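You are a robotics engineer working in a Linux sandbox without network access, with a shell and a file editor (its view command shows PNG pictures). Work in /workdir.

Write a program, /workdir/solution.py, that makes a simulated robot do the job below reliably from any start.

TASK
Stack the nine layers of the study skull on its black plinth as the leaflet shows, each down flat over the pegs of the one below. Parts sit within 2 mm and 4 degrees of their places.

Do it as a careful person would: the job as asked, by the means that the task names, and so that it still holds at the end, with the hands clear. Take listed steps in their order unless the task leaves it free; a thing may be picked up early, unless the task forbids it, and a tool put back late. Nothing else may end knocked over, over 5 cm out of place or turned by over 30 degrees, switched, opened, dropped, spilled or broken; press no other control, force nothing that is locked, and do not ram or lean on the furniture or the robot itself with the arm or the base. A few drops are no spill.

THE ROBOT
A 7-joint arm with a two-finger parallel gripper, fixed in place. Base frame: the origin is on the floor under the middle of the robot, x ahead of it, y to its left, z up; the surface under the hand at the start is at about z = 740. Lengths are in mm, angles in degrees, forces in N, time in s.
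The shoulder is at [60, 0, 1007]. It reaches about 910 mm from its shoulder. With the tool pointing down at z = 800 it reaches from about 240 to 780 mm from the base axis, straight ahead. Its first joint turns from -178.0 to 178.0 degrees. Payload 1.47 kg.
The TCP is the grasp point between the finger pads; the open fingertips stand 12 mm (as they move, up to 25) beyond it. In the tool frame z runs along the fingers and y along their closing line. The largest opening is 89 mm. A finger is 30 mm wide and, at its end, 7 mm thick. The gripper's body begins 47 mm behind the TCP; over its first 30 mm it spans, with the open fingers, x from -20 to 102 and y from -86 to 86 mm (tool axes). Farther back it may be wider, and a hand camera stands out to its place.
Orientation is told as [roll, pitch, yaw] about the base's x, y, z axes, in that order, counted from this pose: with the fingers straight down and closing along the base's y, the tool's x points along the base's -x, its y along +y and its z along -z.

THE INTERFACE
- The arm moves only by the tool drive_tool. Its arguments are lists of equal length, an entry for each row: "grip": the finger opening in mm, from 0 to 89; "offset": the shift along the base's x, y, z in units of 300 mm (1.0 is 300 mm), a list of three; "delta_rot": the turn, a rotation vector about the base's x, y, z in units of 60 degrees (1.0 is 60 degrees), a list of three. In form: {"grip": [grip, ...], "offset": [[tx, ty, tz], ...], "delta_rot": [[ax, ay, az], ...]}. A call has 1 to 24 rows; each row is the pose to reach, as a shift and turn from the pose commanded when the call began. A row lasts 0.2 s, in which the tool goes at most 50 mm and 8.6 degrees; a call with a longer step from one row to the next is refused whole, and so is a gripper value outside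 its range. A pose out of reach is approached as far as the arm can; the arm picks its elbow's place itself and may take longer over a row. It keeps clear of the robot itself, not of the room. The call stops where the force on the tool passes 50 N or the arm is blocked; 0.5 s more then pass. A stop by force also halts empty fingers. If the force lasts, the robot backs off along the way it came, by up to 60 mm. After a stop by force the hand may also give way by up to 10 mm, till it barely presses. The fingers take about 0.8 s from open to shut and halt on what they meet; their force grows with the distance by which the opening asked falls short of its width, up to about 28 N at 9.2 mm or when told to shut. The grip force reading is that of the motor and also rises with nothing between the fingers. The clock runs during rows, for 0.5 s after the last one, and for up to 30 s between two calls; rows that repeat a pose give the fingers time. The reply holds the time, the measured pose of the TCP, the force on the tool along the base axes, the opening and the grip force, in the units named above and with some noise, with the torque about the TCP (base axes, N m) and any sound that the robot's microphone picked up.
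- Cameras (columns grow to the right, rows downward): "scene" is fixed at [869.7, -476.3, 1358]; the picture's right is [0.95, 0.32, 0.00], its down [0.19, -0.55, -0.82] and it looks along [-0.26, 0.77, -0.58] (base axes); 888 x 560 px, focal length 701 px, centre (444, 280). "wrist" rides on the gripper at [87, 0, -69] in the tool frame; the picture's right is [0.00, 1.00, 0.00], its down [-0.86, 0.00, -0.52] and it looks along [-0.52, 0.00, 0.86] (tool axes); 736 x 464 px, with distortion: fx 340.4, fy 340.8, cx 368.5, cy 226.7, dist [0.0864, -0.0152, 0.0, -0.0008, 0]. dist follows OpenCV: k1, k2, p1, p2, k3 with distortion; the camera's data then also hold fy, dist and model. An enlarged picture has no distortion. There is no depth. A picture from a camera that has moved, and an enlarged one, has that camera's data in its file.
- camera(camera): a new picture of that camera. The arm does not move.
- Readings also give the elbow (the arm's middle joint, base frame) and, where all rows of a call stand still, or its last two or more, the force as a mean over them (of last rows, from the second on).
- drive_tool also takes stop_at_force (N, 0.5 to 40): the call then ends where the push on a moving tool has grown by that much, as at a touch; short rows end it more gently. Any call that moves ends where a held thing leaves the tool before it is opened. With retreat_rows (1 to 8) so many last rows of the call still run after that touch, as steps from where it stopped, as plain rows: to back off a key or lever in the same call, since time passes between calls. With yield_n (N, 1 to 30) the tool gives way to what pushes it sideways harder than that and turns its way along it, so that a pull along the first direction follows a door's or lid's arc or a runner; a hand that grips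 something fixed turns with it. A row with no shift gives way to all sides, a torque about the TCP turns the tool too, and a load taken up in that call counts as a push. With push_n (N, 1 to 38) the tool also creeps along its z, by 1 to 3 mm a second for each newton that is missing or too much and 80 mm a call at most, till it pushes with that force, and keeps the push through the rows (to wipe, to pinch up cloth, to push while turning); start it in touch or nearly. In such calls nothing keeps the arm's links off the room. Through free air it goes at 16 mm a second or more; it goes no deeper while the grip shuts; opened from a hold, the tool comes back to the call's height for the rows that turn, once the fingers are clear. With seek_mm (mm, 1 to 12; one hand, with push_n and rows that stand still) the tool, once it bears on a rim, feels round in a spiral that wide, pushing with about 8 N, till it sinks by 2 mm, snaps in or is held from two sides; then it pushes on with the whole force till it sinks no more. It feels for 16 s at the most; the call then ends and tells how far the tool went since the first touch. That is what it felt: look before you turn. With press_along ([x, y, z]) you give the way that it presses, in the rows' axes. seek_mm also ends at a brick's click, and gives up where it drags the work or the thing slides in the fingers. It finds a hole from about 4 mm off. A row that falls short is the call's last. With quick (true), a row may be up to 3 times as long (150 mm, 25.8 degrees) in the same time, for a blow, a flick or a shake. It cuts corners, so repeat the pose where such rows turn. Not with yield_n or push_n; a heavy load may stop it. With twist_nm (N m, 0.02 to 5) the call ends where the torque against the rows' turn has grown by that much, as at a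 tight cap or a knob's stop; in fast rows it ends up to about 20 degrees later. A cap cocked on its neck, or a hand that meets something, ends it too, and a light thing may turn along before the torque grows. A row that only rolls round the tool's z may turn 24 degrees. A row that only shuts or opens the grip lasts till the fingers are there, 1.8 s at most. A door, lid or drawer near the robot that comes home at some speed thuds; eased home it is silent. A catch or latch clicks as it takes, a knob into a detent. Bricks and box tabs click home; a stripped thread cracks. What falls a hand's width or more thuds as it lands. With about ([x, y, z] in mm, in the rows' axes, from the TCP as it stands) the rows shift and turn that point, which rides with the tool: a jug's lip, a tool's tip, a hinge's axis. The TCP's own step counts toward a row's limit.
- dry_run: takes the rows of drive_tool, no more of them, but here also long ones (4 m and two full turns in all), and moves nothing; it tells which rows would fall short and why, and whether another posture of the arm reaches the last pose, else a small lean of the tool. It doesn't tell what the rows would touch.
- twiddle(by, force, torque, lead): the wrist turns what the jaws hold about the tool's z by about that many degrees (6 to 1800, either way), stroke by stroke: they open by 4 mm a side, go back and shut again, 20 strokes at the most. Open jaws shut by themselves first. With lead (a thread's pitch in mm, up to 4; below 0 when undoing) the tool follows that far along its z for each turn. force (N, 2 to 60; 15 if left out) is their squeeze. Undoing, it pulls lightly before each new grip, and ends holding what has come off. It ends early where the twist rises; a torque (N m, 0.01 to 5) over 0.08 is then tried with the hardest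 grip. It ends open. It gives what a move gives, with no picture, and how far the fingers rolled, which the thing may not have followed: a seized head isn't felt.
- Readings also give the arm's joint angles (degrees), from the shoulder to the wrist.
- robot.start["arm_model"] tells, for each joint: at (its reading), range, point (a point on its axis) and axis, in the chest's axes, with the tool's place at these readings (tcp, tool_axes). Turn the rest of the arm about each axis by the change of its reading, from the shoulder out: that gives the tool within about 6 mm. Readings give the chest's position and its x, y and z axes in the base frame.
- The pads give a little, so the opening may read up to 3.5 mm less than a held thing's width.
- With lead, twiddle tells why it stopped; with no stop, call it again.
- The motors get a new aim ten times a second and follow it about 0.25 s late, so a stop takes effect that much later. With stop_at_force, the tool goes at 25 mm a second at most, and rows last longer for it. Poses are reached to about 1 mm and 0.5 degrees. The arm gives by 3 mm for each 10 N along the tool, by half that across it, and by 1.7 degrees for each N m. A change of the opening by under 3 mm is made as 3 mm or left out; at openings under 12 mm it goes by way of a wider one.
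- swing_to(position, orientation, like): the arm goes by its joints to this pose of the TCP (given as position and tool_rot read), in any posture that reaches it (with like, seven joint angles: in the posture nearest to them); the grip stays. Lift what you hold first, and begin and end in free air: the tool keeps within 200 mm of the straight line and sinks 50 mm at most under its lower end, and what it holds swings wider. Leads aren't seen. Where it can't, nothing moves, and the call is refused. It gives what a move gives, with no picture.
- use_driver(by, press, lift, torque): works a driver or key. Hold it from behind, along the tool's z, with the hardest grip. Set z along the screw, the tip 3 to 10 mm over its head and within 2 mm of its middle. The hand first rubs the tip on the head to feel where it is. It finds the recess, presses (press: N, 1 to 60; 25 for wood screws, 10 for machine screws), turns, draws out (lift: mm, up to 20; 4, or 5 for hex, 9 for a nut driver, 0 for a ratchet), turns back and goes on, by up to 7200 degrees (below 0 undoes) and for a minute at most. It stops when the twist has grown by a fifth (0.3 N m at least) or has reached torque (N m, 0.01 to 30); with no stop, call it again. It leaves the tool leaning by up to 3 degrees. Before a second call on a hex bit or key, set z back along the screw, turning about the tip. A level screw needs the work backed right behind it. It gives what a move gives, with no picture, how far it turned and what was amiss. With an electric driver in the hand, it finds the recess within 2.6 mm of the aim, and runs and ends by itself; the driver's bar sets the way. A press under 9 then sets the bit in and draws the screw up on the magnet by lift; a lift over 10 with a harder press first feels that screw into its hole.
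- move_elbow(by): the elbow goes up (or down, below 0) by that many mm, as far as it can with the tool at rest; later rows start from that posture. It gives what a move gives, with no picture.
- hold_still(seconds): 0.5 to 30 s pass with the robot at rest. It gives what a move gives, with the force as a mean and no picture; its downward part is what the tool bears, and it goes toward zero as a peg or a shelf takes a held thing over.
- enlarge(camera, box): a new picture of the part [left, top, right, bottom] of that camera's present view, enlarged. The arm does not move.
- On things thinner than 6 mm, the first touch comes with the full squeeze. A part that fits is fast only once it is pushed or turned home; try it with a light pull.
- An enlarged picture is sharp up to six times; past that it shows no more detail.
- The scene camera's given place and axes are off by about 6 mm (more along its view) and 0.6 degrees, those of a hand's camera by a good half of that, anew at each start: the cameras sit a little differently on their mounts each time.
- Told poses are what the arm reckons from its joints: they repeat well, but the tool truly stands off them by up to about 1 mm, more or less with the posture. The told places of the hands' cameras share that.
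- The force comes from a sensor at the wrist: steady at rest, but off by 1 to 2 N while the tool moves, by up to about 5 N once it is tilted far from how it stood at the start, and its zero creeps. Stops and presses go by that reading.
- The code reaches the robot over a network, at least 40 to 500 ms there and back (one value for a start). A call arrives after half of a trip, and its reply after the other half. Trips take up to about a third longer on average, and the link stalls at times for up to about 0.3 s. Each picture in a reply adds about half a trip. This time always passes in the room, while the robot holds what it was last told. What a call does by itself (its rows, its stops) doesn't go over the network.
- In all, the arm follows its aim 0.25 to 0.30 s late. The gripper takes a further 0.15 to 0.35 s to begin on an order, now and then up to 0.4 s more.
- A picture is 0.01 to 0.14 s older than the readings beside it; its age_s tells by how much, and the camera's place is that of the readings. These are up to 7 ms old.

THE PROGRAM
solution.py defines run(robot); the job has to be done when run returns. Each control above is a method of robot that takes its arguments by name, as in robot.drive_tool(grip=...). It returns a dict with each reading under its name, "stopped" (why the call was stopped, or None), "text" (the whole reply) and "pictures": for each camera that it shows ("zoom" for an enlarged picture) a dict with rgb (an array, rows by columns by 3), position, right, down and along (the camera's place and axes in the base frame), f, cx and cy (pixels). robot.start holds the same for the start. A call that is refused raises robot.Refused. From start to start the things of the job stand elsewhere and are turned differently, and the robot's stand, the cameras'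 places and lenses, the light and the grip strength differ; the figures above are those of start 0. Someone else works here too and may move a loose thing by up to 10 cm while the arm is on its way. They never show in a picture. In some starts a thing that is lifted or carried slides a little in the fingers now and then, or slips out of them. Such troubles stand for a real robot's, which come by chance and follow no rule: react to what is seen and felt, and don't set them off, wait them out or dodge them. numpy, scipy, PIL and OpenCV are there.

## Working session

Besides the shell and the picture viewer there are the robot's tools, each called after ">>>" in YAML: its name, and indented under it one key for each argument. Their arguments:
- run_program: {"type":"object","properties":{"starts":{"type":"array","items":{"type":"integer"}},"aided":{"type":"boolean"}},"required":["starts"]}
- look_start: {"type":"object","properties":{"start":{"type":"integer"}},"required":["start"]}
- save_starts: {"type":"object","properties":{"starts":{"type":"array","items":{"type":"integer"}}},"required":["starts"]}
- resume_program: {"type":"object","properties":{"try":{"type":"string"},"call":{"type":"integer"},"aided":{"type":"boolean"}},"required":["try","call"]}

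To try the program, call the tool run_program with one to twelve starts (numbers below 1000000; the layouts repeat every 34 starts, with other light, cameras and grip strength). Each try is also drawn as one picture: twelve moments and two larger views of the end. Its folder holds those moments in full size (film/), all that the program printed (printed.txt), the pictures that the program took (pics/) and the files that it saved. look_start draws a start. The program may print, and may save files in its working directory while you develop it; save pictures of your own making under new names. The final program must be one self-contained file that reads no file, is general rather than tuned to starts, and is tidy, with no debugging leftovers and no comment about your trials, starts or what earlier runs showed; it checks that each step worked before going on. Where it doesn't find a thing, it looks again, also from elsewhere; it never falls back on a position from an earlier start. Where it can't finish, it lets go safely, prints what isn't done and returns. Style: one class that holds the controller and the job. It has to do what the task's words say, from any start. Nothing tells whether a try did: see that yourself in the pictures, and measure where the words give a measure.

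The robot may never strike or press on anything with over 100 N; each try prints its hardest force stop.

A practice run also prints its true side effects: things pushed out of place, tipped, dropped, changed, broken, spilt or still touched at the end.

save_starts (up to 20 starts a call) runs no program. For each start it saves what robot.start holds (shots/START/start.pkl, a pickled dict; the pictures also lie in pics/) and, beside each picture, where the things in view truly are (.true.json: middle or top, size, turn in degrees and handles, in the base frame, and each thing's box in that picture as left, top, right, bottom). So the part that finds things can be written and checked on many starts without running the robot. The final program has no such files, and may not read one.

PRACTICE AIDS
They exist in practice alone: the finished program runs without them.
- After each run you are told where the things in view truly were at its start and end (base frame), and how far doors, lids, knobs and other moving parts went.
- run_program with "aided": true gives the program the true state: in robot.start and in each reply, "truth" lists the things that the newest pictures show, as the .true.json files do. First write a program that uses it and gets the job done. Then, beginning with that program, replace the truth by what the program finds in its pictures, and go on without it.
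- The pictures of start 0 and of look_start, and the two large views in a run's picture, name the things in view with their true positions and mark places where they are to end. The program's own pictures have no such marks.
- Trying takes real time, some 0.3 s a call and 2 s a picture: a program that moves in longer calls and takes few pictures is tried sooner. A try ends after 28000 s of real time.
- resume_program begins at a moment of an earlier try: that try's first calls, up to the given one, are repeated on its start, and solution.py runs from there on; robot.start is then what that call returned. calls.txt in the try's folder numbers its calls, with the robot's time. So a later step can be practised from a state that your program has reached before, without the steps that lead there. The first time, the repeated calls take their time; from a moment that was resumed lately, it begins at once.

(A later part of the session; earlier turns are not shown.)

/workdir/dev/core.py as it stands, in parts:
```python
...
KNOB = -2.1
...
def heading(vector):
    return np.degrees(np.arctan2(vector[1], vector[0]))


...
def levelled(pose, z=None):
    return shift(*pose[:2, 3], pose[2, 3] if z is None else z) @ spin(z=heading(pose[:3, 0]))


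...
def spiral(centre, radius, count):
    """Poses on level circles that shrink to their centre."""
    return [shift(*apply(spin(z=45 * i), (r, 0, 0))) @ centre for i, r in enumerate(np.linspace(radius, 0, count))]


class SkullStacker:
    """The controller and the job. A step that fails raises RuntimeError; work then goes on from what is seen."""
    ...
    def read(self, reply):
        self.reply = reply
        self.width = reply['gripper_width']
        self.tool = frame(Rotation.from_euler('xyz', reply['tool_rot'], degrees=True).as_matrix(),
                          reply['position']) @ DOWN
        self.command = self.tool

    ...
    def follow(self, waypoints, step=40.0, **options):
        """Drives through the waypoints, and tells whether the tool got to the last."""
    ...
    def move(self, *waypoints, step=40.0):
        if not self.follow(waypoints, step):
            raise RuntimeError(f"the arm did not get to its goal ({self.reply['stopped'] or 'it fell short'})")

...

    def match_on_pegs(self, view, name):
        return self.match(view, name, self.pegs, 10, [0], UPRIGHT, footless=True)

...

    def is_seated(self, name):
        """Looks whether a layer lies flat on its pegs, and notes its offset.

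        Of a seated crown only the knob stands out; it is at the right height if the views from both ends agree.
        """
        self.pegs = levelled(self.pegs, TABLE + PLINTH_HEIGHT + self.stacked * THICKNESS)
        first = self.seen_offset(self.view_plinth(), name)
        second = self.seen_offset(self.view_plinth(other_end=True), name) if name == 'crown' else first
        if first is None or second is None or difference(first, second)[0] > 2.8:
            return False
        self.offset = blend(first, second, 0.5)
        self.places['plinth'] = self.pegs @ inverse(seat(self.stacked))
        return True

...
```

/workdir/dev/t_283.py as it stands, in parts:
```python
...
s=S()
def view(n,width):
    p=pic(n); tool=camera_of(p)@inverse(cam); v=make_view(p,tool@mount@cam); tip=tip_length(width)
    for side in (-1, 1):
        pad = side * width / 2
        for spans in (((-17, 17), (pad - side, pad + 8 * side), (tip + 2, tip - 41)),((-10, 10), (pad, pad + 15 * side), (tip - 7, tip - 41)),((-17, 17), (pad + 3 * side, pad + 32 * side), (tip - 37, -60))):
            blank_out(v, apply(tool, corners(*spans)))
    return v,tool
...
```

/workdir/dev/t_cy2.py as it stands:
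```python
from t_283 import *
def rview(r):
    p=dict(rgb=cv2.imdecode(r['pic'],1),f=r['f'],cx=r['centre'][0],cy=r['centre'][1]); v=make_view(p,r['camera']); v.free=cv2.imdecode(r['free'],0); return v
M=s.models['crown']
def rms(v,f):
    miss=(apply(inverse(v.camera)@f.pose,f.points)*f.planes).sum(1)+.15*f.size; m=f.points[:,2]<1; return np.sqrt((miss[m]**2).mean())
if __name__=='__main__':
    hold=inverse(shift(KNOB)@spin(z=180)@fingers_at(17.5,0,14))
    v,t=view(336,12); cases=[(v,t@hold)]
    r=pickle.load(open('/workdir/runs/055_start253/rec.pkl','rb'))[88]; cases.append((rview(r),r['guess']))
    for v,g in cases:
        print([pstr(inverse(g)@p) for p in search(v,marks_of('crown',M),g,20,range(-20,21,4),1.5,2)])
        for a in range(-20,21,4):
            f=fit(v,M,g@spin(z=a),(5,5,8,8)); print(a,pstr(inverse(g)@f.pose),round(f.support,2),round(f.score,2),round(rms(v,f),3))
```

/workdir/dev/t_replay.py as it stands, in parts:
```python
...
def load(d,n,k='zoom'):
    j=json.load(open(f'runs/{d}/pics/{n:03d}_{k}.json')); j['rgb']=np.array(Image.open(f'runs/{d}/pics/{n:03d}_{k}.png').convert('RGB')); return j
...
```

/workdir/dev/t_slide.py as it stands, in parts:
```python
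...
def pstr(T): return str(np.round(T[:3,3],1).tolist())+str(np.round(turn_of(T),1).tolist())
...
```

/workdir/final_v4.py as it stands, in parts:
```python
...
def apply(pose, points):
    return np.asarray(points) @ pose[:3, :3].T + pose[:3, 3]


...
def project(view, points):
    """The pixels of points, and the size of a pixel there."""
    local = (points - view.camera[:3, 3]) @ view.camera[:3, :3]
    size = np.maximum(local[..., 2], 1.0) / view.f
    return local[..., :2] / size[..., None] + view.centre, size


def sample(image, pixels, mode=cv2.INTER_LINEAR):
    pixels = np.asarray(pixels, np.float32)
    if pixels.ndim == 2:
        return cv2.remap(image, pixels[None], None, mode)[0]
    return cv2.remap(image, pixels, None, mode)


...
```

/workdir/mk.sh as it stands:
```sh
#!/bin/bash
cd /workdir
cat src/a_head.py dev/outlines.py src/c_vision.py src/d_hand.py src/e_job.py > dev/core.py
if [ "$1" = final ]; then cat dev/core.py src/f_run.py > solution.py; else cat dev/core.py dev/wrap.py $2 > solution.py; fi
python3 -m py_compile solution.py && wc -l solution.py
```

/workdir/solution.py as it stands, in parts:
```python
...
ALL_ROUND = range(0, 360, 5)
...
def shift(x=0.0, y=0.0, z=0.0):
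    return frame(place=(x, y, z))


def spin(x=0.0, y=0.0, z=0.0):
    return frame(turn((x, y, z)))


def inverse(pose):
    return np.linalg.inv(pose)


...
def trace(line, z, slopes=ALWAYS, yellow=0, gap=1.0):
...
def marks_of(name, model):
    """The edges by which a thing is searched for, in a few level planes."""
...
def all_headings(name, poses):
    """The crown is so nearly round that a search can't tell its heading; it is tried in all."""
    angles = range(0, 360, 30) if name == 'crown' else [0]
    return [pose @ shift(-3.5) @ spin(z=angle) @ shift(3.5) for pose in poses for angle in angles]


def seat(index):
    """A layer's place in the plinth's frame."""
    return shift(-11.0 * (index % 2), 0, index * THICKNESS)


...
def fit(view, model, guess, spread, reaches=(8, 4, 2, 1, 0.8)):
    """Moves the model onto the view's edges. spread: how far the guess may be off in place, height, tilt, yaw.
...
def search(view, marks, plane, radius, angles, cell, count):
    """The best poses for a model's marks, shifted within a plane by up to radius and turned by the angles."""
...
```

View /workdir/a.png

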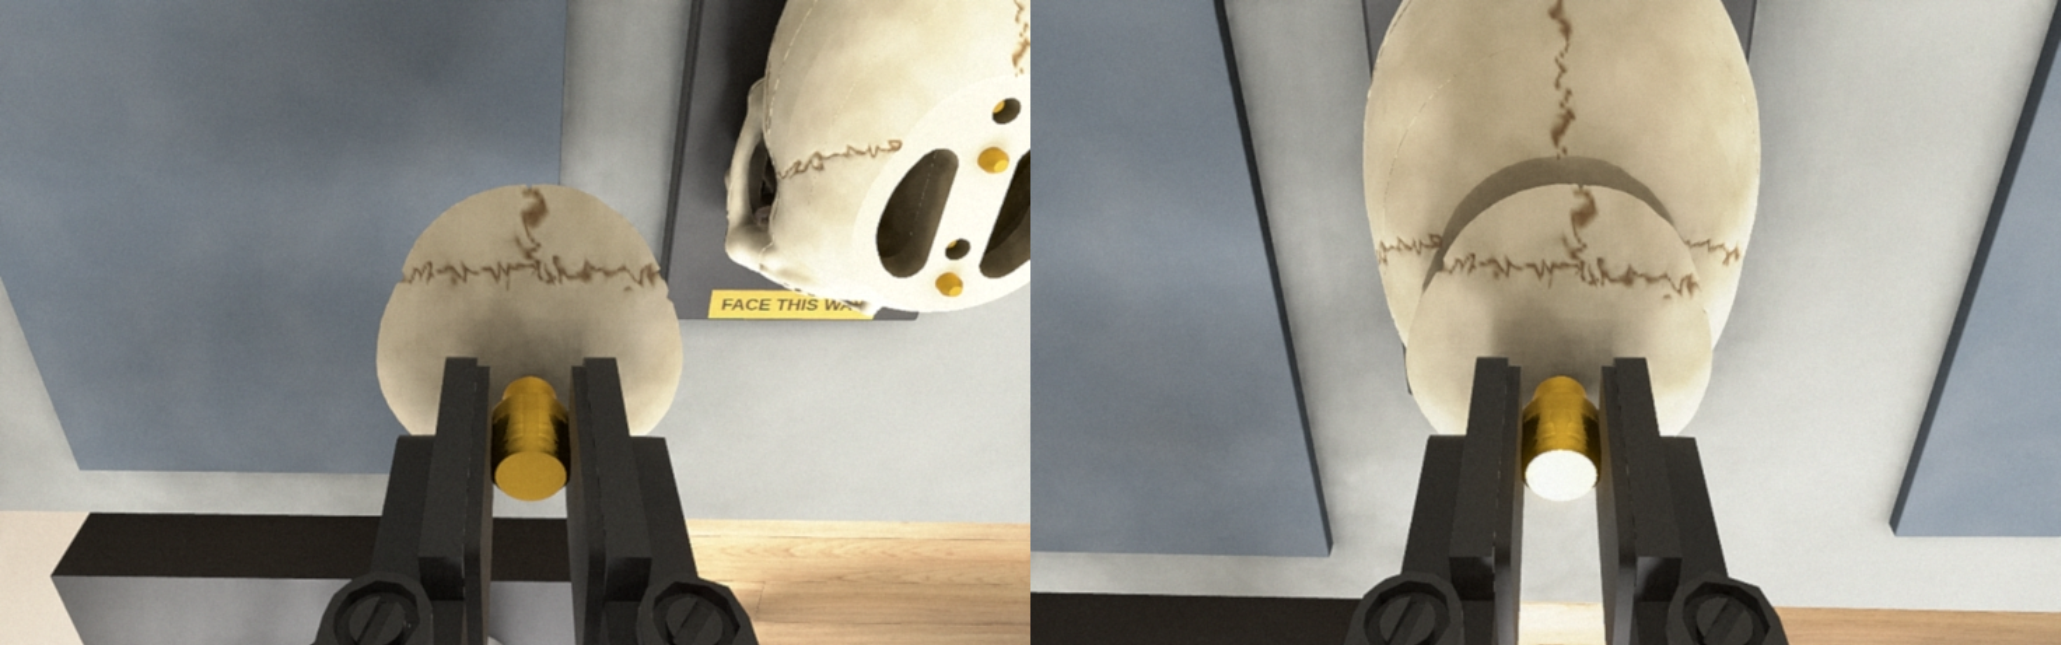

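```bash
cd /workdir && cmp solution.py final_v4.py; cat > dev/t_gap.py <<'E'
import glob,re,numpy as np
G={}
Z={'pegs':756,'chin':756,'lower':767.2,'upper':778.4,'cheek':789.6,'eye':800.8,'brow':812,'forehead':823.2,'dome':834.4}
for f in sorted(glob.glob('/workdir/runs/0[2-5]*/trace.txt')):
    if int(f.split('/')[-2][:3])<25: continue
    L=[l for l in open(f) if not l.startswith('   ')]
    for i,l in enumerate(L):
        if ' sight_top ' in l and ' z ' in l:
            n=l.split()[3]; z=float(l.split(' z ')[1].split()[0])-Z[n]
            for k in L[i+1:i+3]:
                if 'feel_down' in k: G.setdefault(n,[]).append((float(k.split()[2])-8,z,f.split('/')[-2]))
for n,v in G.items():
    a=np.array([x[:2] for x in v]); m=a[:,0]<1.5
    g=a[m,0]; h=a[m].sum(1)
    print(n,len(a),'seen-ref %.2f sd %.2f [%.1f %.1f]'%(g.mean(),g.std(),g.min(),g.max()),' nominal-ref %.2f sd %.2f [%.1f %.1f]'%(h.mean(),h.std(),h.min(),h.max()),'high:',a[~m,0].round(1))
E
python3 dev/t_gap.py; cat > dev/t_cy3.py <<'E'
from t_cy2 import *
P=shift(453,-169,756)@spin(z=-179)
for n in (350,354):
    v,t=view(n,89); g=P@seat(8)
    G=all_headings('crown',[g]+search(v,marks_of('crown',M),g,50,ALL_ROUND,1.5,2))
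    F=sorted((fit(v,M,p,(10,10,8,15)) for p in G),key=lambda f:-f.support*f.score)
    for f in F[:3]: print(n,pstr(inverse(g)@f.pose),round(f.support,2),round(f.score,2))
E
cd dev; python3 t_cy3.py
```

```text
pegs 62 seen-ref -0.05 sd 0.73 [-1.3 1.4]  nominal-ref 0.16 sd 0.63 [-0.6 3.0] high: [4.7 1.7 4.7 1.8 2.2 5.2 4.1 2.2 2.1 1.6 3.8 2.5 7.3 4.9 5.2]
chin 61 seen-ref 0.16 sd 0.39 [-0.7 1.0]  nominal-ref 0.07 sd 0.30 [-0.5 0.8] high: [6.  7.2 4.9]
lower 60 seen-ref 0.00 sd 0.38 [-0.8 1.1]  nominal-ref -0.05 sd 0.32 [-0.6 0.8] high: [6.8]
upper 61 seen-ref 0.05 sd 0.39 [-1.0 1.1]  nominal-ref -0.10 sd 0.31 [-1.0 0.7] high: [7.]
cheek 60 seen-ref -0.08 sd 0.38 [-1.1 1.2]  nominal-ref -0.07 sd 0.27 [-0.7 0.8] high: [6.1 5.8]
eye 61 seen-ref 0.01 sd 0.44 [-0.9 1.2]  nominal-ref -0.15 sd 0.33 [-0.8 0.8] high: [6.8]
brow 60 seen-ref -0.05 sd 0.37 [-1.0 0.9]  nominal-ref -0.10 sd 0.37 [-1.1 1.3] high: [6.9 7.7]
forehead 61 seen-ref 0.10 sd 0.51 [-1.3 1.2]  nominal-ref -0.19 sd 0.32 [-0.9 0.4] high: [1.5]
dome 62 seen-ref -0.32 sd 0.61 [-1.9 1.3]  nominal-ref -0.53 sd 0.36 [-1.2 0.9] high: [5.3 4.6 4.1]
350 [3.1, 2.52, -0.58][-5.06, -5.96, 97.32] 0.54 0.54
350 [3.13, 2.57, -0.79][-5.04, -6.08, 99.0] 0.53 0.53
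350 [3.13, 2.56, -0.73][-5.09, -6.07, 98.81] 0.53 0.53
354 [1.16, 1.48, -0.54][-6.61, -7.7, 90.01] 0.61 0.61
354 [1.59, 1.35, -0.16][-6.05, -7.83, 80.71] 0.6 0.6
354 [2.49, -0.57, 0.6][2.13, -6.22, -9.72] 0.6 0.6
```

```bash
cd /workdir && for f in runs/05[1-7]*/trace.txt; do grep -v "^   " $f | grep -B3 PRESS | grep -v measure_held | sed 's/.*sight_top \([a-z]*\).* z /\1 /' | tr '\n' ' '; done | sed 's/PRESS [-0-9.]*/&\n/g' | cut -c1-120; cat dev/x_fault.py; cat > solution.py <<'E'
def show(r):
    print({k:r.get(k) for k in ('clock','position','tool_rot','force','wrist_torque','gripper_width','stopped')})
def run(robot):
    show(robot.start)
    r=robot.enlarge(camera='wrist',box=[218,100,518,400])
    t=r.get('truth')
    for x in (t['things'] if isinstance(t,dict) else t):
        if x.get('tilt'): print(x['name'],x['centre'],x.get('yaw'),x.get('tilt'),end='; ')
E
```

```text
pegs 757.03 tilt 0.10  feel_down left 10.12 xy [-0.13  0.91] PRESS 2.9
 pegs 754.79 tilt 0.08  feel_down left 9.56 xy [ 0.09 -0.32] PRESS 0.0
 -- chin 756.03 tilt 0.24  feel_down left 15.23 xy [ 0.41 -0.43] PRESS 0.0
 -- cheek 790.45 tilt 0.42  feel_down left 14.07 xy [ 0.07 -0.42] PRESS 6.8
 pegs 757.04 tilt 0.12  feel_down left 11.85 xy [-0.64  0.52] PRESS 4.9
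 pegs 754.34 tilt 0.08  feel_down left 10.53 xy [ 0.14 -0.32] PRESS -0.1
 -- pegs 755.92 tilt 0.10  feel_down left 15.29 xy [0.53 0.46] PRESS 6.7
 -- chin 756.56 tilt 0.20  feel_down left 12.88 xy [0.66 0.75] PRESS 5.0
 -- cheek 790.46 tilt 0.43  feel_down left 13.78 xy [ 0.46 -0.35] PRESS 6.5
 -- dome 834.83 tilt 0.07  feel_down left 12.65 xy [0.35 0.13] PRESS 0.1
 pegs 755.25 tilt 0.11  feel_down left 12.95 xy [-0.08 -0.55] PRESS 4.7
 -- dome 834.13 tilt 0.04  feel_down left 12.13 xy [0.58 0.38] PRESS 0.7
 pegs 756.92 tilt 0.09  feel_down left 13.19 xy [ 0.14 -0.15] PRESS 5.7
 

# ---------------- practice-only fault injection

def fumble(s,why):
    s.robot.log('FAULT',why,s.held.name); print('fault',why,s.held.name)
    for g in (s.held.opening+1,0):
        s.robot.drive_tool(grip=[float(g)]*2,offset=[[0,0,0]]*2,delta_rot=[[0,0,0]]*2)
    s.grip(0)
_init=Dev.__init__
def init(s,robot):
    _init(s,robot); s.rng=np.random.default_rng(int(abs(robot.start['position'][0]*10+robot.start['position'][1]*1000))+SEED)
    s.faults=dict(zip(s.rng.permutation(9)[:NF].tolist(),s.rng.choice(KINDS,NF).tolist())); s.faults.update(FIXED); print('plan',s.faults)
Dev.__init__=init
_ms=Dev.measure_stack
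def ms(s):
    f=s.faults.get(s.stacked)
    if f=='onlayer':
        del s.faults[s.stacked]
        rest=[n for n in LAYERS[s.stacked+1:] if s.polar(s.places[n])[1]<640]
        if rest:
            p=s.places[s.rng.choice(rest)]; az,r=s.polar(p)[:2]; t=s.polar(s.tool)
            s.travel(s.lifted(shift(*s.rng.uniform(-45,45,2))@s.from_polar(az,r,*t[2:]))); fumble(s,f)
    _ms(s)
    above=lambda h:shift(z=h)@s.aim()@inverse(s.held.pose)
    if f in('hover','high','edge','moved','side'): del s.faults[s.stacked]
    if f=='hover': s.land(above(30),above(11)); fumble(s,f)
    if f=='high': s.land(above(30)); fumble(s,f)
    if f=='edge': s.land(blend(s.tool,above(30),s.rng.uniform(.3,.85))); fumble(s,f)
    if f=='side': fumble(s,f)
    if f=='moved':
        a=s.rng.uniform(0,6.28); d=shift(*(s.rng.uniform(25,70)*np.array([np.cos(a),np.sin(a)])))
        s.robot.log('FAULT moved',d[:2,3]); print('fault moved',s.held.name,d[:2,3].round()); s.pegs=d@s.pegs; s.places['plinth']=d@s.places['plinth']
Dev.measure_stack=ms
_fd=Dev.feel_down
def fd(s,goal,force):
    if force==6 and s.faults.get(s.stacked)=='slide':
        del s.faults[s.stacked]; a=s.rng.uniform(0,6.28); d=shift(*(s.rng.uniform(2,5)*np.array([np.cos(a),np.sin(a)])))
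        s.robot.log('FAULT slide',d[:2,3]); print('fault slide',s.held.name,d[:2,3].round(1)); s.held.pose=inverse(s.tool)@inverse(d)@s.tool@s.held.pose; s.land(d@s.tool); goal=d@goal
    return _fd(s,goal,force)
Dev.feel_down=fd
```

>>> resume_program:
  try: "056_start283"
  call: 296
  aided: true

```text
start 283: the program ran to its end; ended at 628 s after 1 calls; force stops 0; side effects: ls layer9 is still touched; picture: runs/060_start283/film.png
truly, at the start (base frame, mm): skull plinth middle [446.0, -168.0, 751.0], turned -89.0 degrees; chin layer middle [365.0, -377.0, 757.0], turned -88.0 degrees; lower teeth layer middle [581.0, 5.0, 757.0], turned 89.0 degrees; upper teeth layer middle [542.0, -511.0, 757.0], turned -49.0 degrees; cheek layer middle [541.0, -373.0, 757.0], turned -88.0 degrees; eye layer middle [369.0, -19.0, 757.0], turned 43.0 degrees; brow layer middle [334.0, -492.0, 757.0], turned 85.0 degrees; forehead layer middle [550.0, 193.0, 754.0], turned -115.0 degrees; dome layer middle [308.0, 109.0, 756.0], turned -90.0 degrees; crown layer middle [359.0, 210.0, 754.0], turned -135.0 degrees; skull board middle [430.0, 50.0, 744.0], turned -90.0 degrees; skull leaflet middle [794.0, -199.0, 873.0], turned -93.0 degrees
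truly, at the end (base frame, mm): skull plinth middle [446.0, -169.0, 751.0], turned -89.0 degrees; chin layer middle [444.0, -168.0, 765.0], turned -90.0 degrees; lower teeth layer middle [452.0, -169.0, 776.0], turned -90.0 degrees; upper teeth layer middle [457.0, -169.0, 787.0], turned -90.0 degrees; cheek layer middle [462.0, -169.0, 799.0], turned -90.0 degrees; eye layer middle [465.0, -169.0, 810.0], turned -89.0 degrees; brow layer middle [464.0, -169.0, 821.0], turned -90.0 degrees; forehead layer middle [468.0, -169.0, 832.0], turned -89.0 degrees; dome layer middle [465.0, -170.0, 842.0], turned -90.0 degrees; crown layer middle [458.0, -170.0, 860.0], turned -90.0 degrees; skull board middle [430.0, 50.0, 744.0], turned -90.0 degrees; layer board middle [454.0, -434.0, 744.0], turned -88.0 degrees; skull leaflet middle [794.0, -199.0, 873.0], turned -93.0 degrees
{'clock': 627.8, 'position': [455.6, -170.1, 887.2], 'tool_rot': [-0.4, 0.3, -179.1], 'force': [0.7, 0.4, 2.3], 'wrist_torque': [0.0, -0.07, 0.02], 'gripper_width': 14.0, 'stopped': None}
```

>>> resume_program:
  try: "056_start283"
  call: 205
  aided: true

```text
start 283: the program ran to its end; ended at 441 s after 1 calls; force stops 0; side effects: ls layer7 is still touched; picture: runs/061_start283/film.png
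truly, at the start (base frame, mm): skull plinth middle [446.0, -168.0, 751.0], turned -89.0 degrees; chin layer middle [365.0, -377.0, 757.0], turned -88.0 degrees; lower teeth layer middle [581.0, 5.0, 757.0], turned 89.0 degrees; upper teeth layer middle [542.0, -511.0, 757.0], turned -49.0 degrees; cheek layer middle [541.0, -373.0, 757.0], turned -88.0 degrees; eye layer middle [369.0, -19.0, 757.0], turned 43.0 degrees; brow layer middle [334.0, -492.0, 757.0], turned 85.0 degrees; forehead layer middle [550.0, 193.0, 754.0], turned -115.0 degrees; dome layer middle [308.0, 109.0, 756.0], turned -90.0 degrees; crown layer middle [359.0, 210.0, 754.0], turned -135.0 degrees; skull board middle [430.0, 50.0, 744.0], turned -90.0 degrees; skull leaflet middle [794.0, -199.0, 873.0], turned -93.0 degrees
truly, at the end (base frame, mm): skull plinth middle [446.0, -169.0, 751.0], turned -89.0 degrees; chin layer middle [444.0, -169.0, 765.0], turned -89.0 degrees; lower teeth layer middle [452.0, -169.0, 776.0], turned -90.0 degrees; upper teeth layer middle [457.0, -169.0, 787.0], turned -90.0 degrees; cheek layer middle [462.0, -169.0, 799.0], turned -90.0 degrees; eye layer middle [465.0, -169.0, 810.0], turned -90.0 degrees; brow layer middle [464.0, -169.0, 821.0], turned -89.0 degrees; forehead layer middle [467.0, -169.0, 832.0], turned -89.0 degrees; dome layer middle [308.0, 109.0, 756.0], turned -90.0 degrees; crown layer middle [359.0, 210.0, 754.0], turned -135.0 degrees; skull board middle [430.0, 50.0, 744.0], turned -90.0 degrees; layer board middle [454.0, -434.0, 744.0], turned -88.0 degrees; skull leaflet middle [794.0, -199.0, 873.0], turned -93.0 degrees
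{'clock': 440.8, 'position': [466.9, -169.2, 851.7], 'tool_rot': [0.2, 0.0, -179.3], 'force': [-0.3, 0.8, 0.1], 'wrist_torque': [-0.09, 0.02, -0.02], 'gripper_width': 14.0, 'stopped': "stopped in row 14: the force on the tool changed by as much as was asked; the commanded pose now lies on the row's line, as far along as the tool got"}
```

```bash
cd /workdir && cat dev/x_spiral.py | head -50; cat > dev/x_lift.py <<'E'

def run(robot):
    st=pickle.load(open('/workdir/shots/9/start.pkl','rb'))
    class R:
        start=st; Refused=robot.Refused
        def __getattr__(s,k): return getattr(robot,k)
    d=SkullStacker(R()); d.read(robot.start); d.opening=0; d.stacked=STACKED
    c=shift(*FIX)@d.tool; out={}
    for rep in range(REPS):
        for h in HS:
            d.move(shift(z=2.5)@c@spin(z=0.6),shift(z=h)@c,step=1)
            ok=d.follow(spiral(shift(z=h)@c,0.8+0.25*d.stacked,14+3*d.stacked)[:20],step=3,stop_at_force=4)
            out.setdefault(h,[]).append('.' if ok else str(d.reply['stopped'])[15:17].strip(':')+'/'+str(round(float(np.linalg.norm(d.reply['force'])))))
    for h in HS: print(h,' '.join(out[h]))
STACKED=6; FIX=(-1,0,0); REPS=25; HS=(-0.7,0,0.7,1.4)
E
./mk.sh dev dev/x_lift.py
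```

```text
import numpy as np
L=('chin', 'lower teeth', 'upper teeth', 'cheek', 'eye', 'brow', 'forehead', 'dome', 'crown')
EXP=[1.5,-6.5,-11.2,-15.8,-18.7,-18,-21,-17.8,-11.2]
def run(robot):
    def state():
        t=robot.camera(camera='scene')['truth']; t=t['things'] if isinstance(t,dict) else t
        T={x['name'].replace(' layer','').replace('skull ',''):x for x in t}; p=T['plinth']; a=np.radians(p['yaw']-90); R=np.array([[np.cos(a),np.sin(a)],[-np.sin(a),np.cos(a)]])
        print('plinth',p['centre'],p['yaw'],[((R@np.subtract(T[n]['centre'],p['centre'])[:2]-[e,0]).round(1).tolist(),int(T[n]['yaw']-p['yaw']),int(T[n]['centre'][2])) for n,e in zip(L,EXP) if n in T])
    def go(rows,tag='',**k):
        r=robot.drive_tool(grip=[0]*len(rows),offset=[(np.array(x[:3])/300).tolist() for x in rows],delta_rot=[[0,0,x[3]/60 if len(x)>3 else 0] for x in rows],**k)
        print(tag,r['clock'],r['position'],r['tool_rot'],r['force'],r['wrist_torque'],r['stopped'])
        return r
    print(robot.start['position'],robot.start['force'],robot.start['stopped']); state()
    N=40; pts=[np.zeros(3)]+[np.r_[3.5*(1-i/N)*np.array([np.cos(i*np.pi/4),np.sin(i*np.pi/4)]),0] for i in range(N+1)]
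    for i in range(0,8,2): go([p-pts[i] for p in pts[i+1:i+3]],'sp')
    go([p-pts[8] for p in pts[9:21]],'sp'); go([p-pts[20] for p in pts[21:]+[pts[-1]]*2],'sp'); state()
1344 solution.py
```

>>> resume_program:
  try: "056_start283"
  call: 205

```text
start 283: the program ran to its end; ended at 1118 s after 200 calls; force stops 0; side effects: ls layer7 is still touched; picture: runs/062_start283/film.png
truly, at the start (base frame, mm): skull plinth middle [446.0, -168.0, 751.0], turned -89.0 degrees; chin layer middle [365.0, -377.0, 757.0], turned -88.0 degrees; lower teeth layer middle [581.0, 5.0, 757.0], turned 89.0 degrees; upper teeth layer middle [542.0, -511.0, 757.0], turned -49.0 degrees; cheek layer middle [541.0, -373.0, 757.0], turned -88.0 degrees; eye layer middle [369.0, -19.0, 757.0], turned 43.0 degrees; brow layer middle [334.0, -492.0, 757.0], turned 85.0 degrees; forehead layer middle [550.0, 193.0, 754.0], turned -115.0 degrees; dome layer middle [308.0, 109.0, 756.0], turned -90.0 degrees; crown layer middle [359.0, 210.0, 754.0], turned -135.0 degrees; skull board middle [430.0, 50.0, 744.0], turned -90.0 degrees; skull leaflet middle [794.0, -199.0, 873.0], turned -93.0 degrees
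truly, at the end (base frame, mm): skull plinth middle [446.0, -169.0, 751.0], turned -89.0 degrees; chin layer middle [444.0, -169.0, 765.0], turned -89.0 degrees; lower teeth layer middle [452.0, -169.0, 776.0], turned -89.0 degrees; upper teeth layer middle [456.0, -169.0, 787.0], turned -89.0 degrees; cheek layer middle [461.0, -169.0, 799.0], turned -89.0 degrees; eye layer middle [464.0, -169.0, 810.0], turned -89.0 degrees; brow layer middle [463.0, -168.0, 821.0], turned -89.0 degrees; forehead layer middle [466.0, -169.0, 834.0], turned -89.0 degrees; dome layer middle [308.0, 109.0, 756.0], turned -90.0 degrees; crown layer middle [359.0, 210.0, 754.0], turned -135.0 degrees; skull board middle [430.0, 50.0, 744.0], turned -90.0 degrees; layer board middle [454.0, -434.0, 744.0], turned -88.0 degrees; skull leaflet middle [794.0, -199.0, 873.0], turned -93.0 degrees
-0.7 10/1 2/1 8/3 9/3 9/3 9/3 . . . . . 8/1 11/1 . . . 8/1 8/2 2/1 . . . . . .
0 16/3 . . 8/3 4/3 8/3 . 2/1 . . . . 8/1 . . . . . . . . . . . .
0.7 . . . . . . . . . . . . . . . . . . . . . . . . .
1.4 . . . . . . . . . . . . . . . . . . . . . . . . .
```

```bash
cd /workdir && cp final_v4.py solution.py && cat > dev/t_sut.py <<'E'
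from t_cy2 import *
import glob
ax=np.arange(-38,5,0.25); ay=np.arange(-30,30,0.25); X,Y=np.meshgrid(ax,ay); ZS=np.arange(0,12,0.5)
S_=np.zeros((len(ZS),)+X.shape); N_=np.zeros_like(S_); k=0
for fn in sorted(glob.glob('/workdir/runs/0[2-5]*/rec.pkl')):
    if int(fn.split('/')[-2][:3])<25: continue
    try: R=pickle.load(open(fn,'rb'))
    except Exception: continue
    for r in R:
        if r.get('who') in('sight','measure_held') and r['name']=='crown' and r['found'] is not None:
            v=rview(r); p=r['found']
            for _ in range(3): f=fit(v,M,p,(5,5,8,8),(2,1,.8)); p=f.pose
            if f.support<.85: continue
            size=project(v,p[None,:3,3])[1][0]; g=cv2.imdecode(r['pic'],1)[...,1].astype(np.float32)
            dark=np.clip(1-cv2.GaussianBlur(g,(0,0),.2/size)/cv2.morphologyEx(g,cv2.MORPH_CLOSE,np.ones((int(5/size),)*2)),0,1); k+=1
            for i,z in enumerate(ZS):
                px=project(v,apply(p,np.dstack([X,Y,np.full_like(X,z)])))[0]; fr=sample(v.free,px,cv2.INTER_NEAREST)
                S_[i]+=sample(dark,px)*fr; N_[i]+=fr
A=S_/np.maximum(N_,1); print(k); np.savez('/tmp/sut.npz',A=A,X=X,Y=Y,ZS=ZS)
m=A.max(0); z=ZS[A.argmax(0)]
a=cv2.cvtColor((255-np.clip(m*600,0,255)).astype(np.uint8),cv2.COLOR_GRAY2BGR); b=cv2.applyColorMap((z*21).astype(np.uint8),cv2.COLORMAP_JET)*(m>.17)[...,None]
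cv2.imwrite('/workdir/a.png',cv2.resize(np.hstack([a,b]).astype(np.uint8),None,fx=3,fy=3,interpolation=cv2.INTER_NEAREST))
E
cd dev && python3 t_sut.py
```

```text
115
```

View /workdir/a.png

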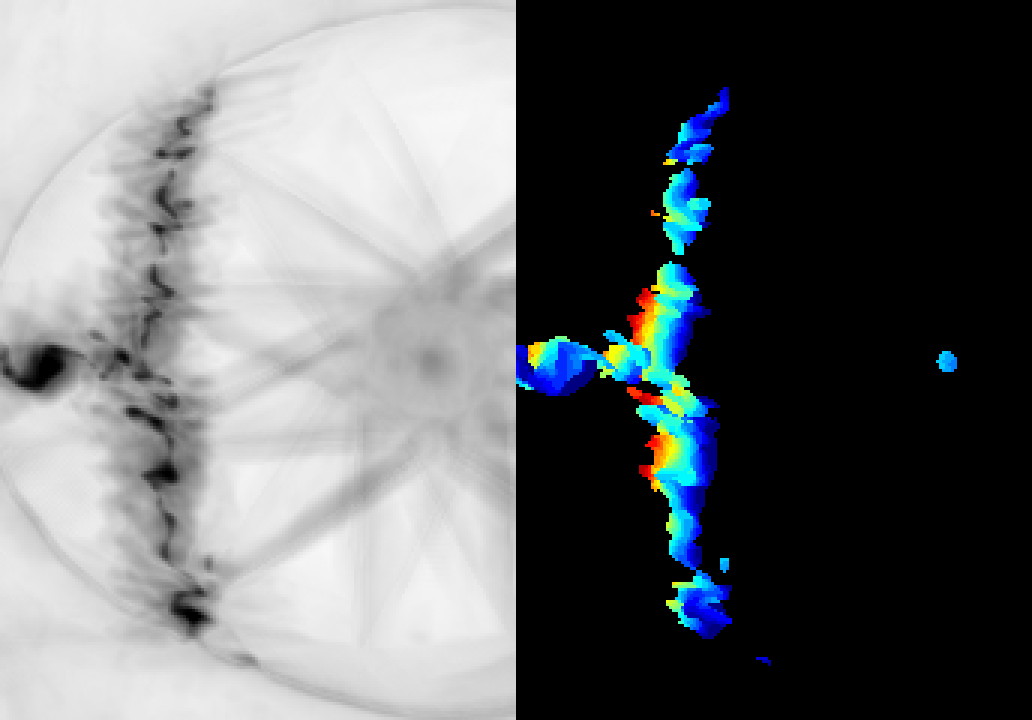

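```bash
cd /workdir && cat > dev/t_sut2.py <<'E'
from t_cy2 import *
import glob
from scipy.ndimage import gaussian_filter
Z=np.load('/tmp/sut.npz'); A=gaussian_filter(Z['A'],(0,1.6,1.6)); X,Y,ZS=Z['X'],Z['Y'],Z['ZS']
A[:,X>-18]=0; pts=[]
for _ in range(14):
    i,j,k=np.unravel_index(A.argmax(),A.shape); pts.append((X[j,k],Y[j,k],ZS[i])); A[:,np.hypot(X-X[j,k],Y-Y[j,k])<2.8]=0
SUT=np.array(sorted(pts,key=lambda p:p[1])); print(SUT.round(1).tolist())
def sutures(view,pose,blur=.5):
    offs=[shift(KNOB+x)@spin(z=a)@shift(-KNOB) for x,a in product(np.arange(-4,4.1,.25),np.arange(-15,15.1,.5))]
    pixels,size=project(view,np.array([apply(pose@o,SUT) for o in offs]))
    fine,coarse=(sample(cv2.GaussianBlur(view.shades[0],(0,0),w/size.mean()),pixels) for w in (blur,3))
    d=(1-fine/coarse).mean(1); o=offs[d.argmax()]
    return round(float(o[0,3]),1),round(float(heading(o[:3,0])),1),round(float(d.max()),2)
if __name__=='__main__':
    P=shift(453,-169,756)@spin(z=-179.4)
    for n in (350,354):
        v,t=view(n,89); s.pegs=P@seat(8); f=s.match_on_pegs(v,'crown'); print(n,sutures(v,f.pose))
    O=[];W=[]
    for fn in sorted(glob.glob('/workdir/runs/0[2-5]*/rec.pkl')):
        if int(fn.split('/')[-2][:3])<25: continue
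        try: R=pickle.load(open(fn,'rb'))
        except Exception: continue
        for r in R:
            if r.get('who') in('match_on_pegs','is_seated') and r['name']=='crown' and r['found'] is not None:
                v=rview(r); s.pegs=levelled(r['guess'],845.6); f=s.match_on_pegs(v,'crown')
                if f: O.append(sutures(v,f.pose)); W.append(max(sutures(v,f.pose@spin(z=a))[2] for a in (30,90,180)))
    print(str(O).replace(', ',',')); O=np.array(O); print(O.mean(0),O.std(0),O.min(0),O.max(0),max(W))
E
cd dev && python3 t_sut2.py
```

```text
[[-23.0, -17.2, 3.0], [-24.5, -13.5, 3.5], [-24.8, -10.5, 4.0], [-24.2, -5.8, 5.5], [-25.8, -3.2, 5.0], [-28.0, -0.2, 4.5], [-34.2, 0.5, 2.0], [-37.5, 0.8, 0.5], [-25.5, 1.2, 5.0], [-25.0, 5.2, 5.0], [-24.2, 9.2, 4.5], [-24.0, 13.2, 4.0], [-24.2, 16.2, 2.5], [-22.0, 21.2, 1.0]]
350 (0.7, -8.5, 0.15)
354 (3.2, -8.0, 0.11)
[(-0.0,0.5,0.15),(-0.0,1.0,0.16),(0.2,1.5,0.15),(-0.0,1.5,0.16),(-0.0,1.5,0.15),(-0.5,1.5,0.16),(0.2,1.5,0.16),(-0.0,1.0,0.15),(-0.5,1.5,0.16),(-0.0,2.0,0.17),(-0.0,1.5,0.15),(-0.5,2.0,0.16),(-0.0,0.5,0.17),(-0.0,0.5,0.16),(-0.3,0.5,0.17),(0.2,1.0,0.17),(-0.0,0.5,0.17),(-0.0,0.5,0.16),(-0.2,0.0,0.16),(-0.0,2.0,0.16),(-0.0,1.5,0.15),(-0.5,1.5,0.16),(-0.3,2.0,0.08),(-0.3,2.0,0.09),(0.5,2.0,0.07),(-0.0,1.0,0.17),(-0.0,0.5,0.15),(-0.3,1.0,0.16),(0.2,2.0,0.15),(0.2,1.5,0.15),(-0.3,1.5,0.15),(-0.0,1.0,0.15),(-0.3,1.0,0.13),(-0.3,1.0,0.14),(0.2,2.0,0.11),(0.2,2.0,0.13),(0.2,2.0,0.09),(-0.3,1.0,0.07),(-0.3,1.0,0.11),(0.2,1.0,0.11),(-0.0,0.5,0.16),(0.0,0.0,0.15),(-0.8,0.5,0.16),(0.2,0.5,0.16),(0.0,0.0,0.16),(0.0,0.0,0.15),(-0.8,0.0,0.16),(-0.0,3.0,0.09),(-0.0,3.5,0.15),(0.7,3.0,0.07),(-0.0,2.0,0.16),(-0.0,1.5,0.14),(-0.3,1.5,0.16),(-0.0,1.0,0.16),(0.2,1.0,0.16),(-0.0,0.5,0.15),(0.0,0.0,0.16),(0.2,-0.5,0.14),(-0.2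,0.0,0.13),(-0.3,1.5,0.11),(-0.0,1.5,0.16),(0.2,1.0,0.13),(-0.0,1.0,0.17),(-0.0,1.0,0.15),(-0.5,2.0,0.16),(-0.0,1.5,0.18),(-0.0,0.5,0.18),(0.0,0.0,0.16),(-0.5,1.0,0.16),(-0.0,1.5,0.17),(-0.0,1.0,0.16),(-0.5,1.5,0.17),(-0.0,1.0,0.16),(-0.0,0.5,0.15),(-0.5,1.0,0.16),(-0.0,1.5,0.08),(-1.8,15.0,0.02),(-4.0,-4.0,0.01),(0.2,1.5,0.17),(0.2,1.0,0.16),(-0.5,1.5,0.16),(-0.3,1.0,0.09),(-0.0,1.5,0.11),(-0.0,0.5,0.1),(-0.0,1.0,0.16),(0.2,1.0,0.14),(-0.5,1.0,0.15),(-0.0,1.0,0.16),(-0.0,1.0,0.15),(-0.5,1.0,0.16),(0.2,1.0,0.16),(-0.0,1.0,0.15),(-0.3,1.0,0.16),(-0.0,1.0,0.16),(-0.0,1.0,0.15),(-0.8,1.0,0.16),(-0.3,1.0,0.1),(-0.3,1.0,0.1),(0.5,1.0,0.06),(-0.0,1.0,0.15),(0.2,1.0,0.14),(-0.3,1.0,0.15),(-0.0,0.5,0.14),(-0.3,1.0,0.16),(0.5,0.5,0.12),(-0.0,1.5,0.09),(-0.0,1.5,0.14),(0.7,1.5,0.14),(-0.0,1.5,0.08),(-0.0,1.5,0.09),(-0.0,1.5,0.15),(0.7,1.5,0.14),(-0.3,1.5,0.08),(-0.3,1.5,0.08),(0.5,1.5,0.09),(-0.3,1.5,0.08),(-0.3,1.5,0.14),(0.2,1.5,0.14),(0.2,1.5,0.17),(0.2,1.5,0.16),(-0.5,1.5,0.16),(-0.0,1.5,0.15),(-0.3,1.0,0.13),(-0.3,1.5,0.13),(-0.0,1.0,0.15),(-0.0,1.5,0.15),(-0.3,1.0,0.13),(-0.3,1.5,0.15),(-0.0,1.5,0.17),(0.2,1.5,0.16),(-0.5,2.0,0.17),(-0.0,1.5,0.18),(-0.0,1.5,0.17),(0.2,1.0,0.16),(-0.5,1.5,0.17),(-0.5,4.0,0.12),(-0.3,4.5,0.15),(0.2,4.0,0.13),(-0.0,1.5,0.06),(-0.0,1.5,0.11),(0.5,1.5,0.13),(-0.3,1.5,0.09),(-0.0,2.5,0.12),(-0.0,2.0,0.1),(-0.0,2.0,0.13),(-0.0,2.0,0.12),(0.2,2.0,0.1),(-0.0,1.5,0.15),(-0.3,1.0,0.13),(-0.3,1.0,0.15),(-0.0,1.0,0.17),(0.2,1.0,0.16),(-0.5,1.0,0.17),(-0.5,2.0,0.13),(-0.3,2.5,0.15),(0.2,2.0,0.13),(-0.3,0.5,0.06),(-0.0,1.0,0.11),(0.2,1.0,0.12),(-0.3,0.5,0.09),(-0.0,1.0,0.12),(0.2,0.5,0.1),(-0.3,0.5,0.11),(-0.3,0.5,0.08),(-0.0,1.0,0.12),(0.0,0.0,0.1),(-0.0,0.5,0.15),(0.2,0.0,0.14),(-0.3,0.5,0.15),(-0.0,0.5,0.16),(0.2,0.5,0.15),(0.0,0.0,0.14),(-0.3,0.5,0.15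),(-0.2,0.0,0.07),(-0.3,0.5,0.08),(0.5,0.0,0.09),(-0.0,0.5,0.17),(-0.0,0.5,0.16),(-0.5,0.5,0.17),(-0.0,-0.5,0.15),(-0.3,-0.5,0.13),(-0.3,-0.5,0.15),(-0.0,1.0,0.16),(-0.0,1.0,0.15),(-0.5,1.0,0.16),(-0.0,0.5,0.17),(0.2,0.0,0.16),(-0.5,0.5,0.18),(-0.0,0.5,0.18),(-0.0,0.5,0.17),(0.2,0.0,0.16),(-0.5,0.5,0.17),(-0.5,0.5,0.11),(-0.3,0.5,0.15),(-0.0,0.5,0.13),(-0.5,0.5,0.1),(-0.5,0.5,0.11),(-0.3,0.5,0.15),(-0.0,0.5,0.13),(-0.3,1.0,0.15),(-0.3,0.5,0.12),(0.2,1.0,0.16),(-0.3,1.0,0.15),(-0.0,1.0,0.12),(0.2,0.0,0.09),(-0.3,0.5,0.07),(0.5,-0.5,0.14),(-0.5,0.0,0.1),(-0.5,1.0,0.16),(-0.0,1.0,0.13),(0.8,0.0,0.13),(4.0,-4.5,0.01),(-0.2,0.0,0.11),(0.7,0.5,0.11),(-3.1,-13.0,0.0),(-0.0,0.5,0.13),(-0.3,1.0,0.05),(-0.5,0.5,0.1),(-0.0,0.5,0.13),(-0.3,1.0,0.05),(-0.3,0.5,0.16),(-0.0,1.0,0.14)]
[-0.09864865  1.01126126  0.135     ] [0.52671682 1.60337741 0.03449442] [ -4. -13.   0.] [ 4.   15.    0.18] 0.36
```

```bash
cd /workdir && cat > dev/t_sut3.py <<'E'
from t_sut2 import *
T=[];C=[]
for fn in sorted(glob.glob('/workdir/runs/0[2-5]*/rec.pkl')):
    if int(fn.split('/')[-2][:3])<25: continue
    try: R=pickle.load(open(fn,'rb'))
    except Exception: continue
    for r in R:
        if r.get('who') in('match_on_pegs','is_seated') and r['name']=='crown' and r['found'] is not None:
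            v=rview(r); s.pegs=levelled(r['guess'],845.6); f=s.match_on_pegs(v,'crown')
            if not f: continue
            C.append((fn.split('/')[-2],r,f.pose)); o=sutures(v,f.pose)
            if o[2]<.062 or o[1]>2.6:
                t=r['truth'].get('crown'); print(fn.split('/')[-2],o,round(f.support,2),t and round((t['yaw']-90-heading(f.pose[:3,0])+180)%360-180,1))
                im=cv2.imdecode(r['pic'],1)[...,::-1].copy(); px=project(v,apply(f.pose,SUT))[0]; c=project(v,apply(f.pose,[(-12,0,8)]))[0][0]
                im=cv2.resize(cv2.getRectSubPix(im,(150,150),tuple(map(float,c))),None,fx=2,fy=2)
                for p in px: cv2.circle(im,tuple(((p-c)*2+150).astype(int).tolist()),1,(255,0,0),-1)
                T.append(im)
pickle.dump(C,open('/tmp/crowns.pkl','wb'))
while len(T)%5: T.append(T[0]*0)
cv2.imwrite('/workdir/a.png',np.vstack([np.hstack(T[i:i+5]) for i in range(0,len(T),5)]))
E
cd dev && python3 t_sut3.py | tail -n +2
```

```text
027_start103 (-0.0, 3.0, 0.09) 1.0 2.2
027_start103 (-0.0, 3.5, 0.15) 1.0 2.2
027_start103 (0.7, 3.0, 0.07) 1.0 2.2
027_start111 (-1.8, 15.0, 0.02) 0.98 0.9
027_start111 (-4.0, -4.0, 0.01) 1.0 0.9
033_start231 (0.5, 1.0, 0.06) 1.0 0.3
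043_start267 (-0.5, 4.0, 0.12) 0.98 3.0
043_start267 (-0.3, 4.5, 0.15) 1.0 3.0
043_start267 (0.2, 4.0, 0.13) 1.0 3.0
043_start271 (-0.0, 1.5, 0.06) 1.0 1.3
051_start271 (-0.3, 0.5, 0.06) 1.0 1.0
055_start259 (4.0, -4.5, 0.01) 1.0 0.1
055_start259 (-3.1, -13.0, 0.0) 1.0 0.1
055_start267 (-0.3, 1.0, 0.05) 1.0 0.1
055_start267 (-0.3, 1.0, 0.05) 1.0 0.1
```

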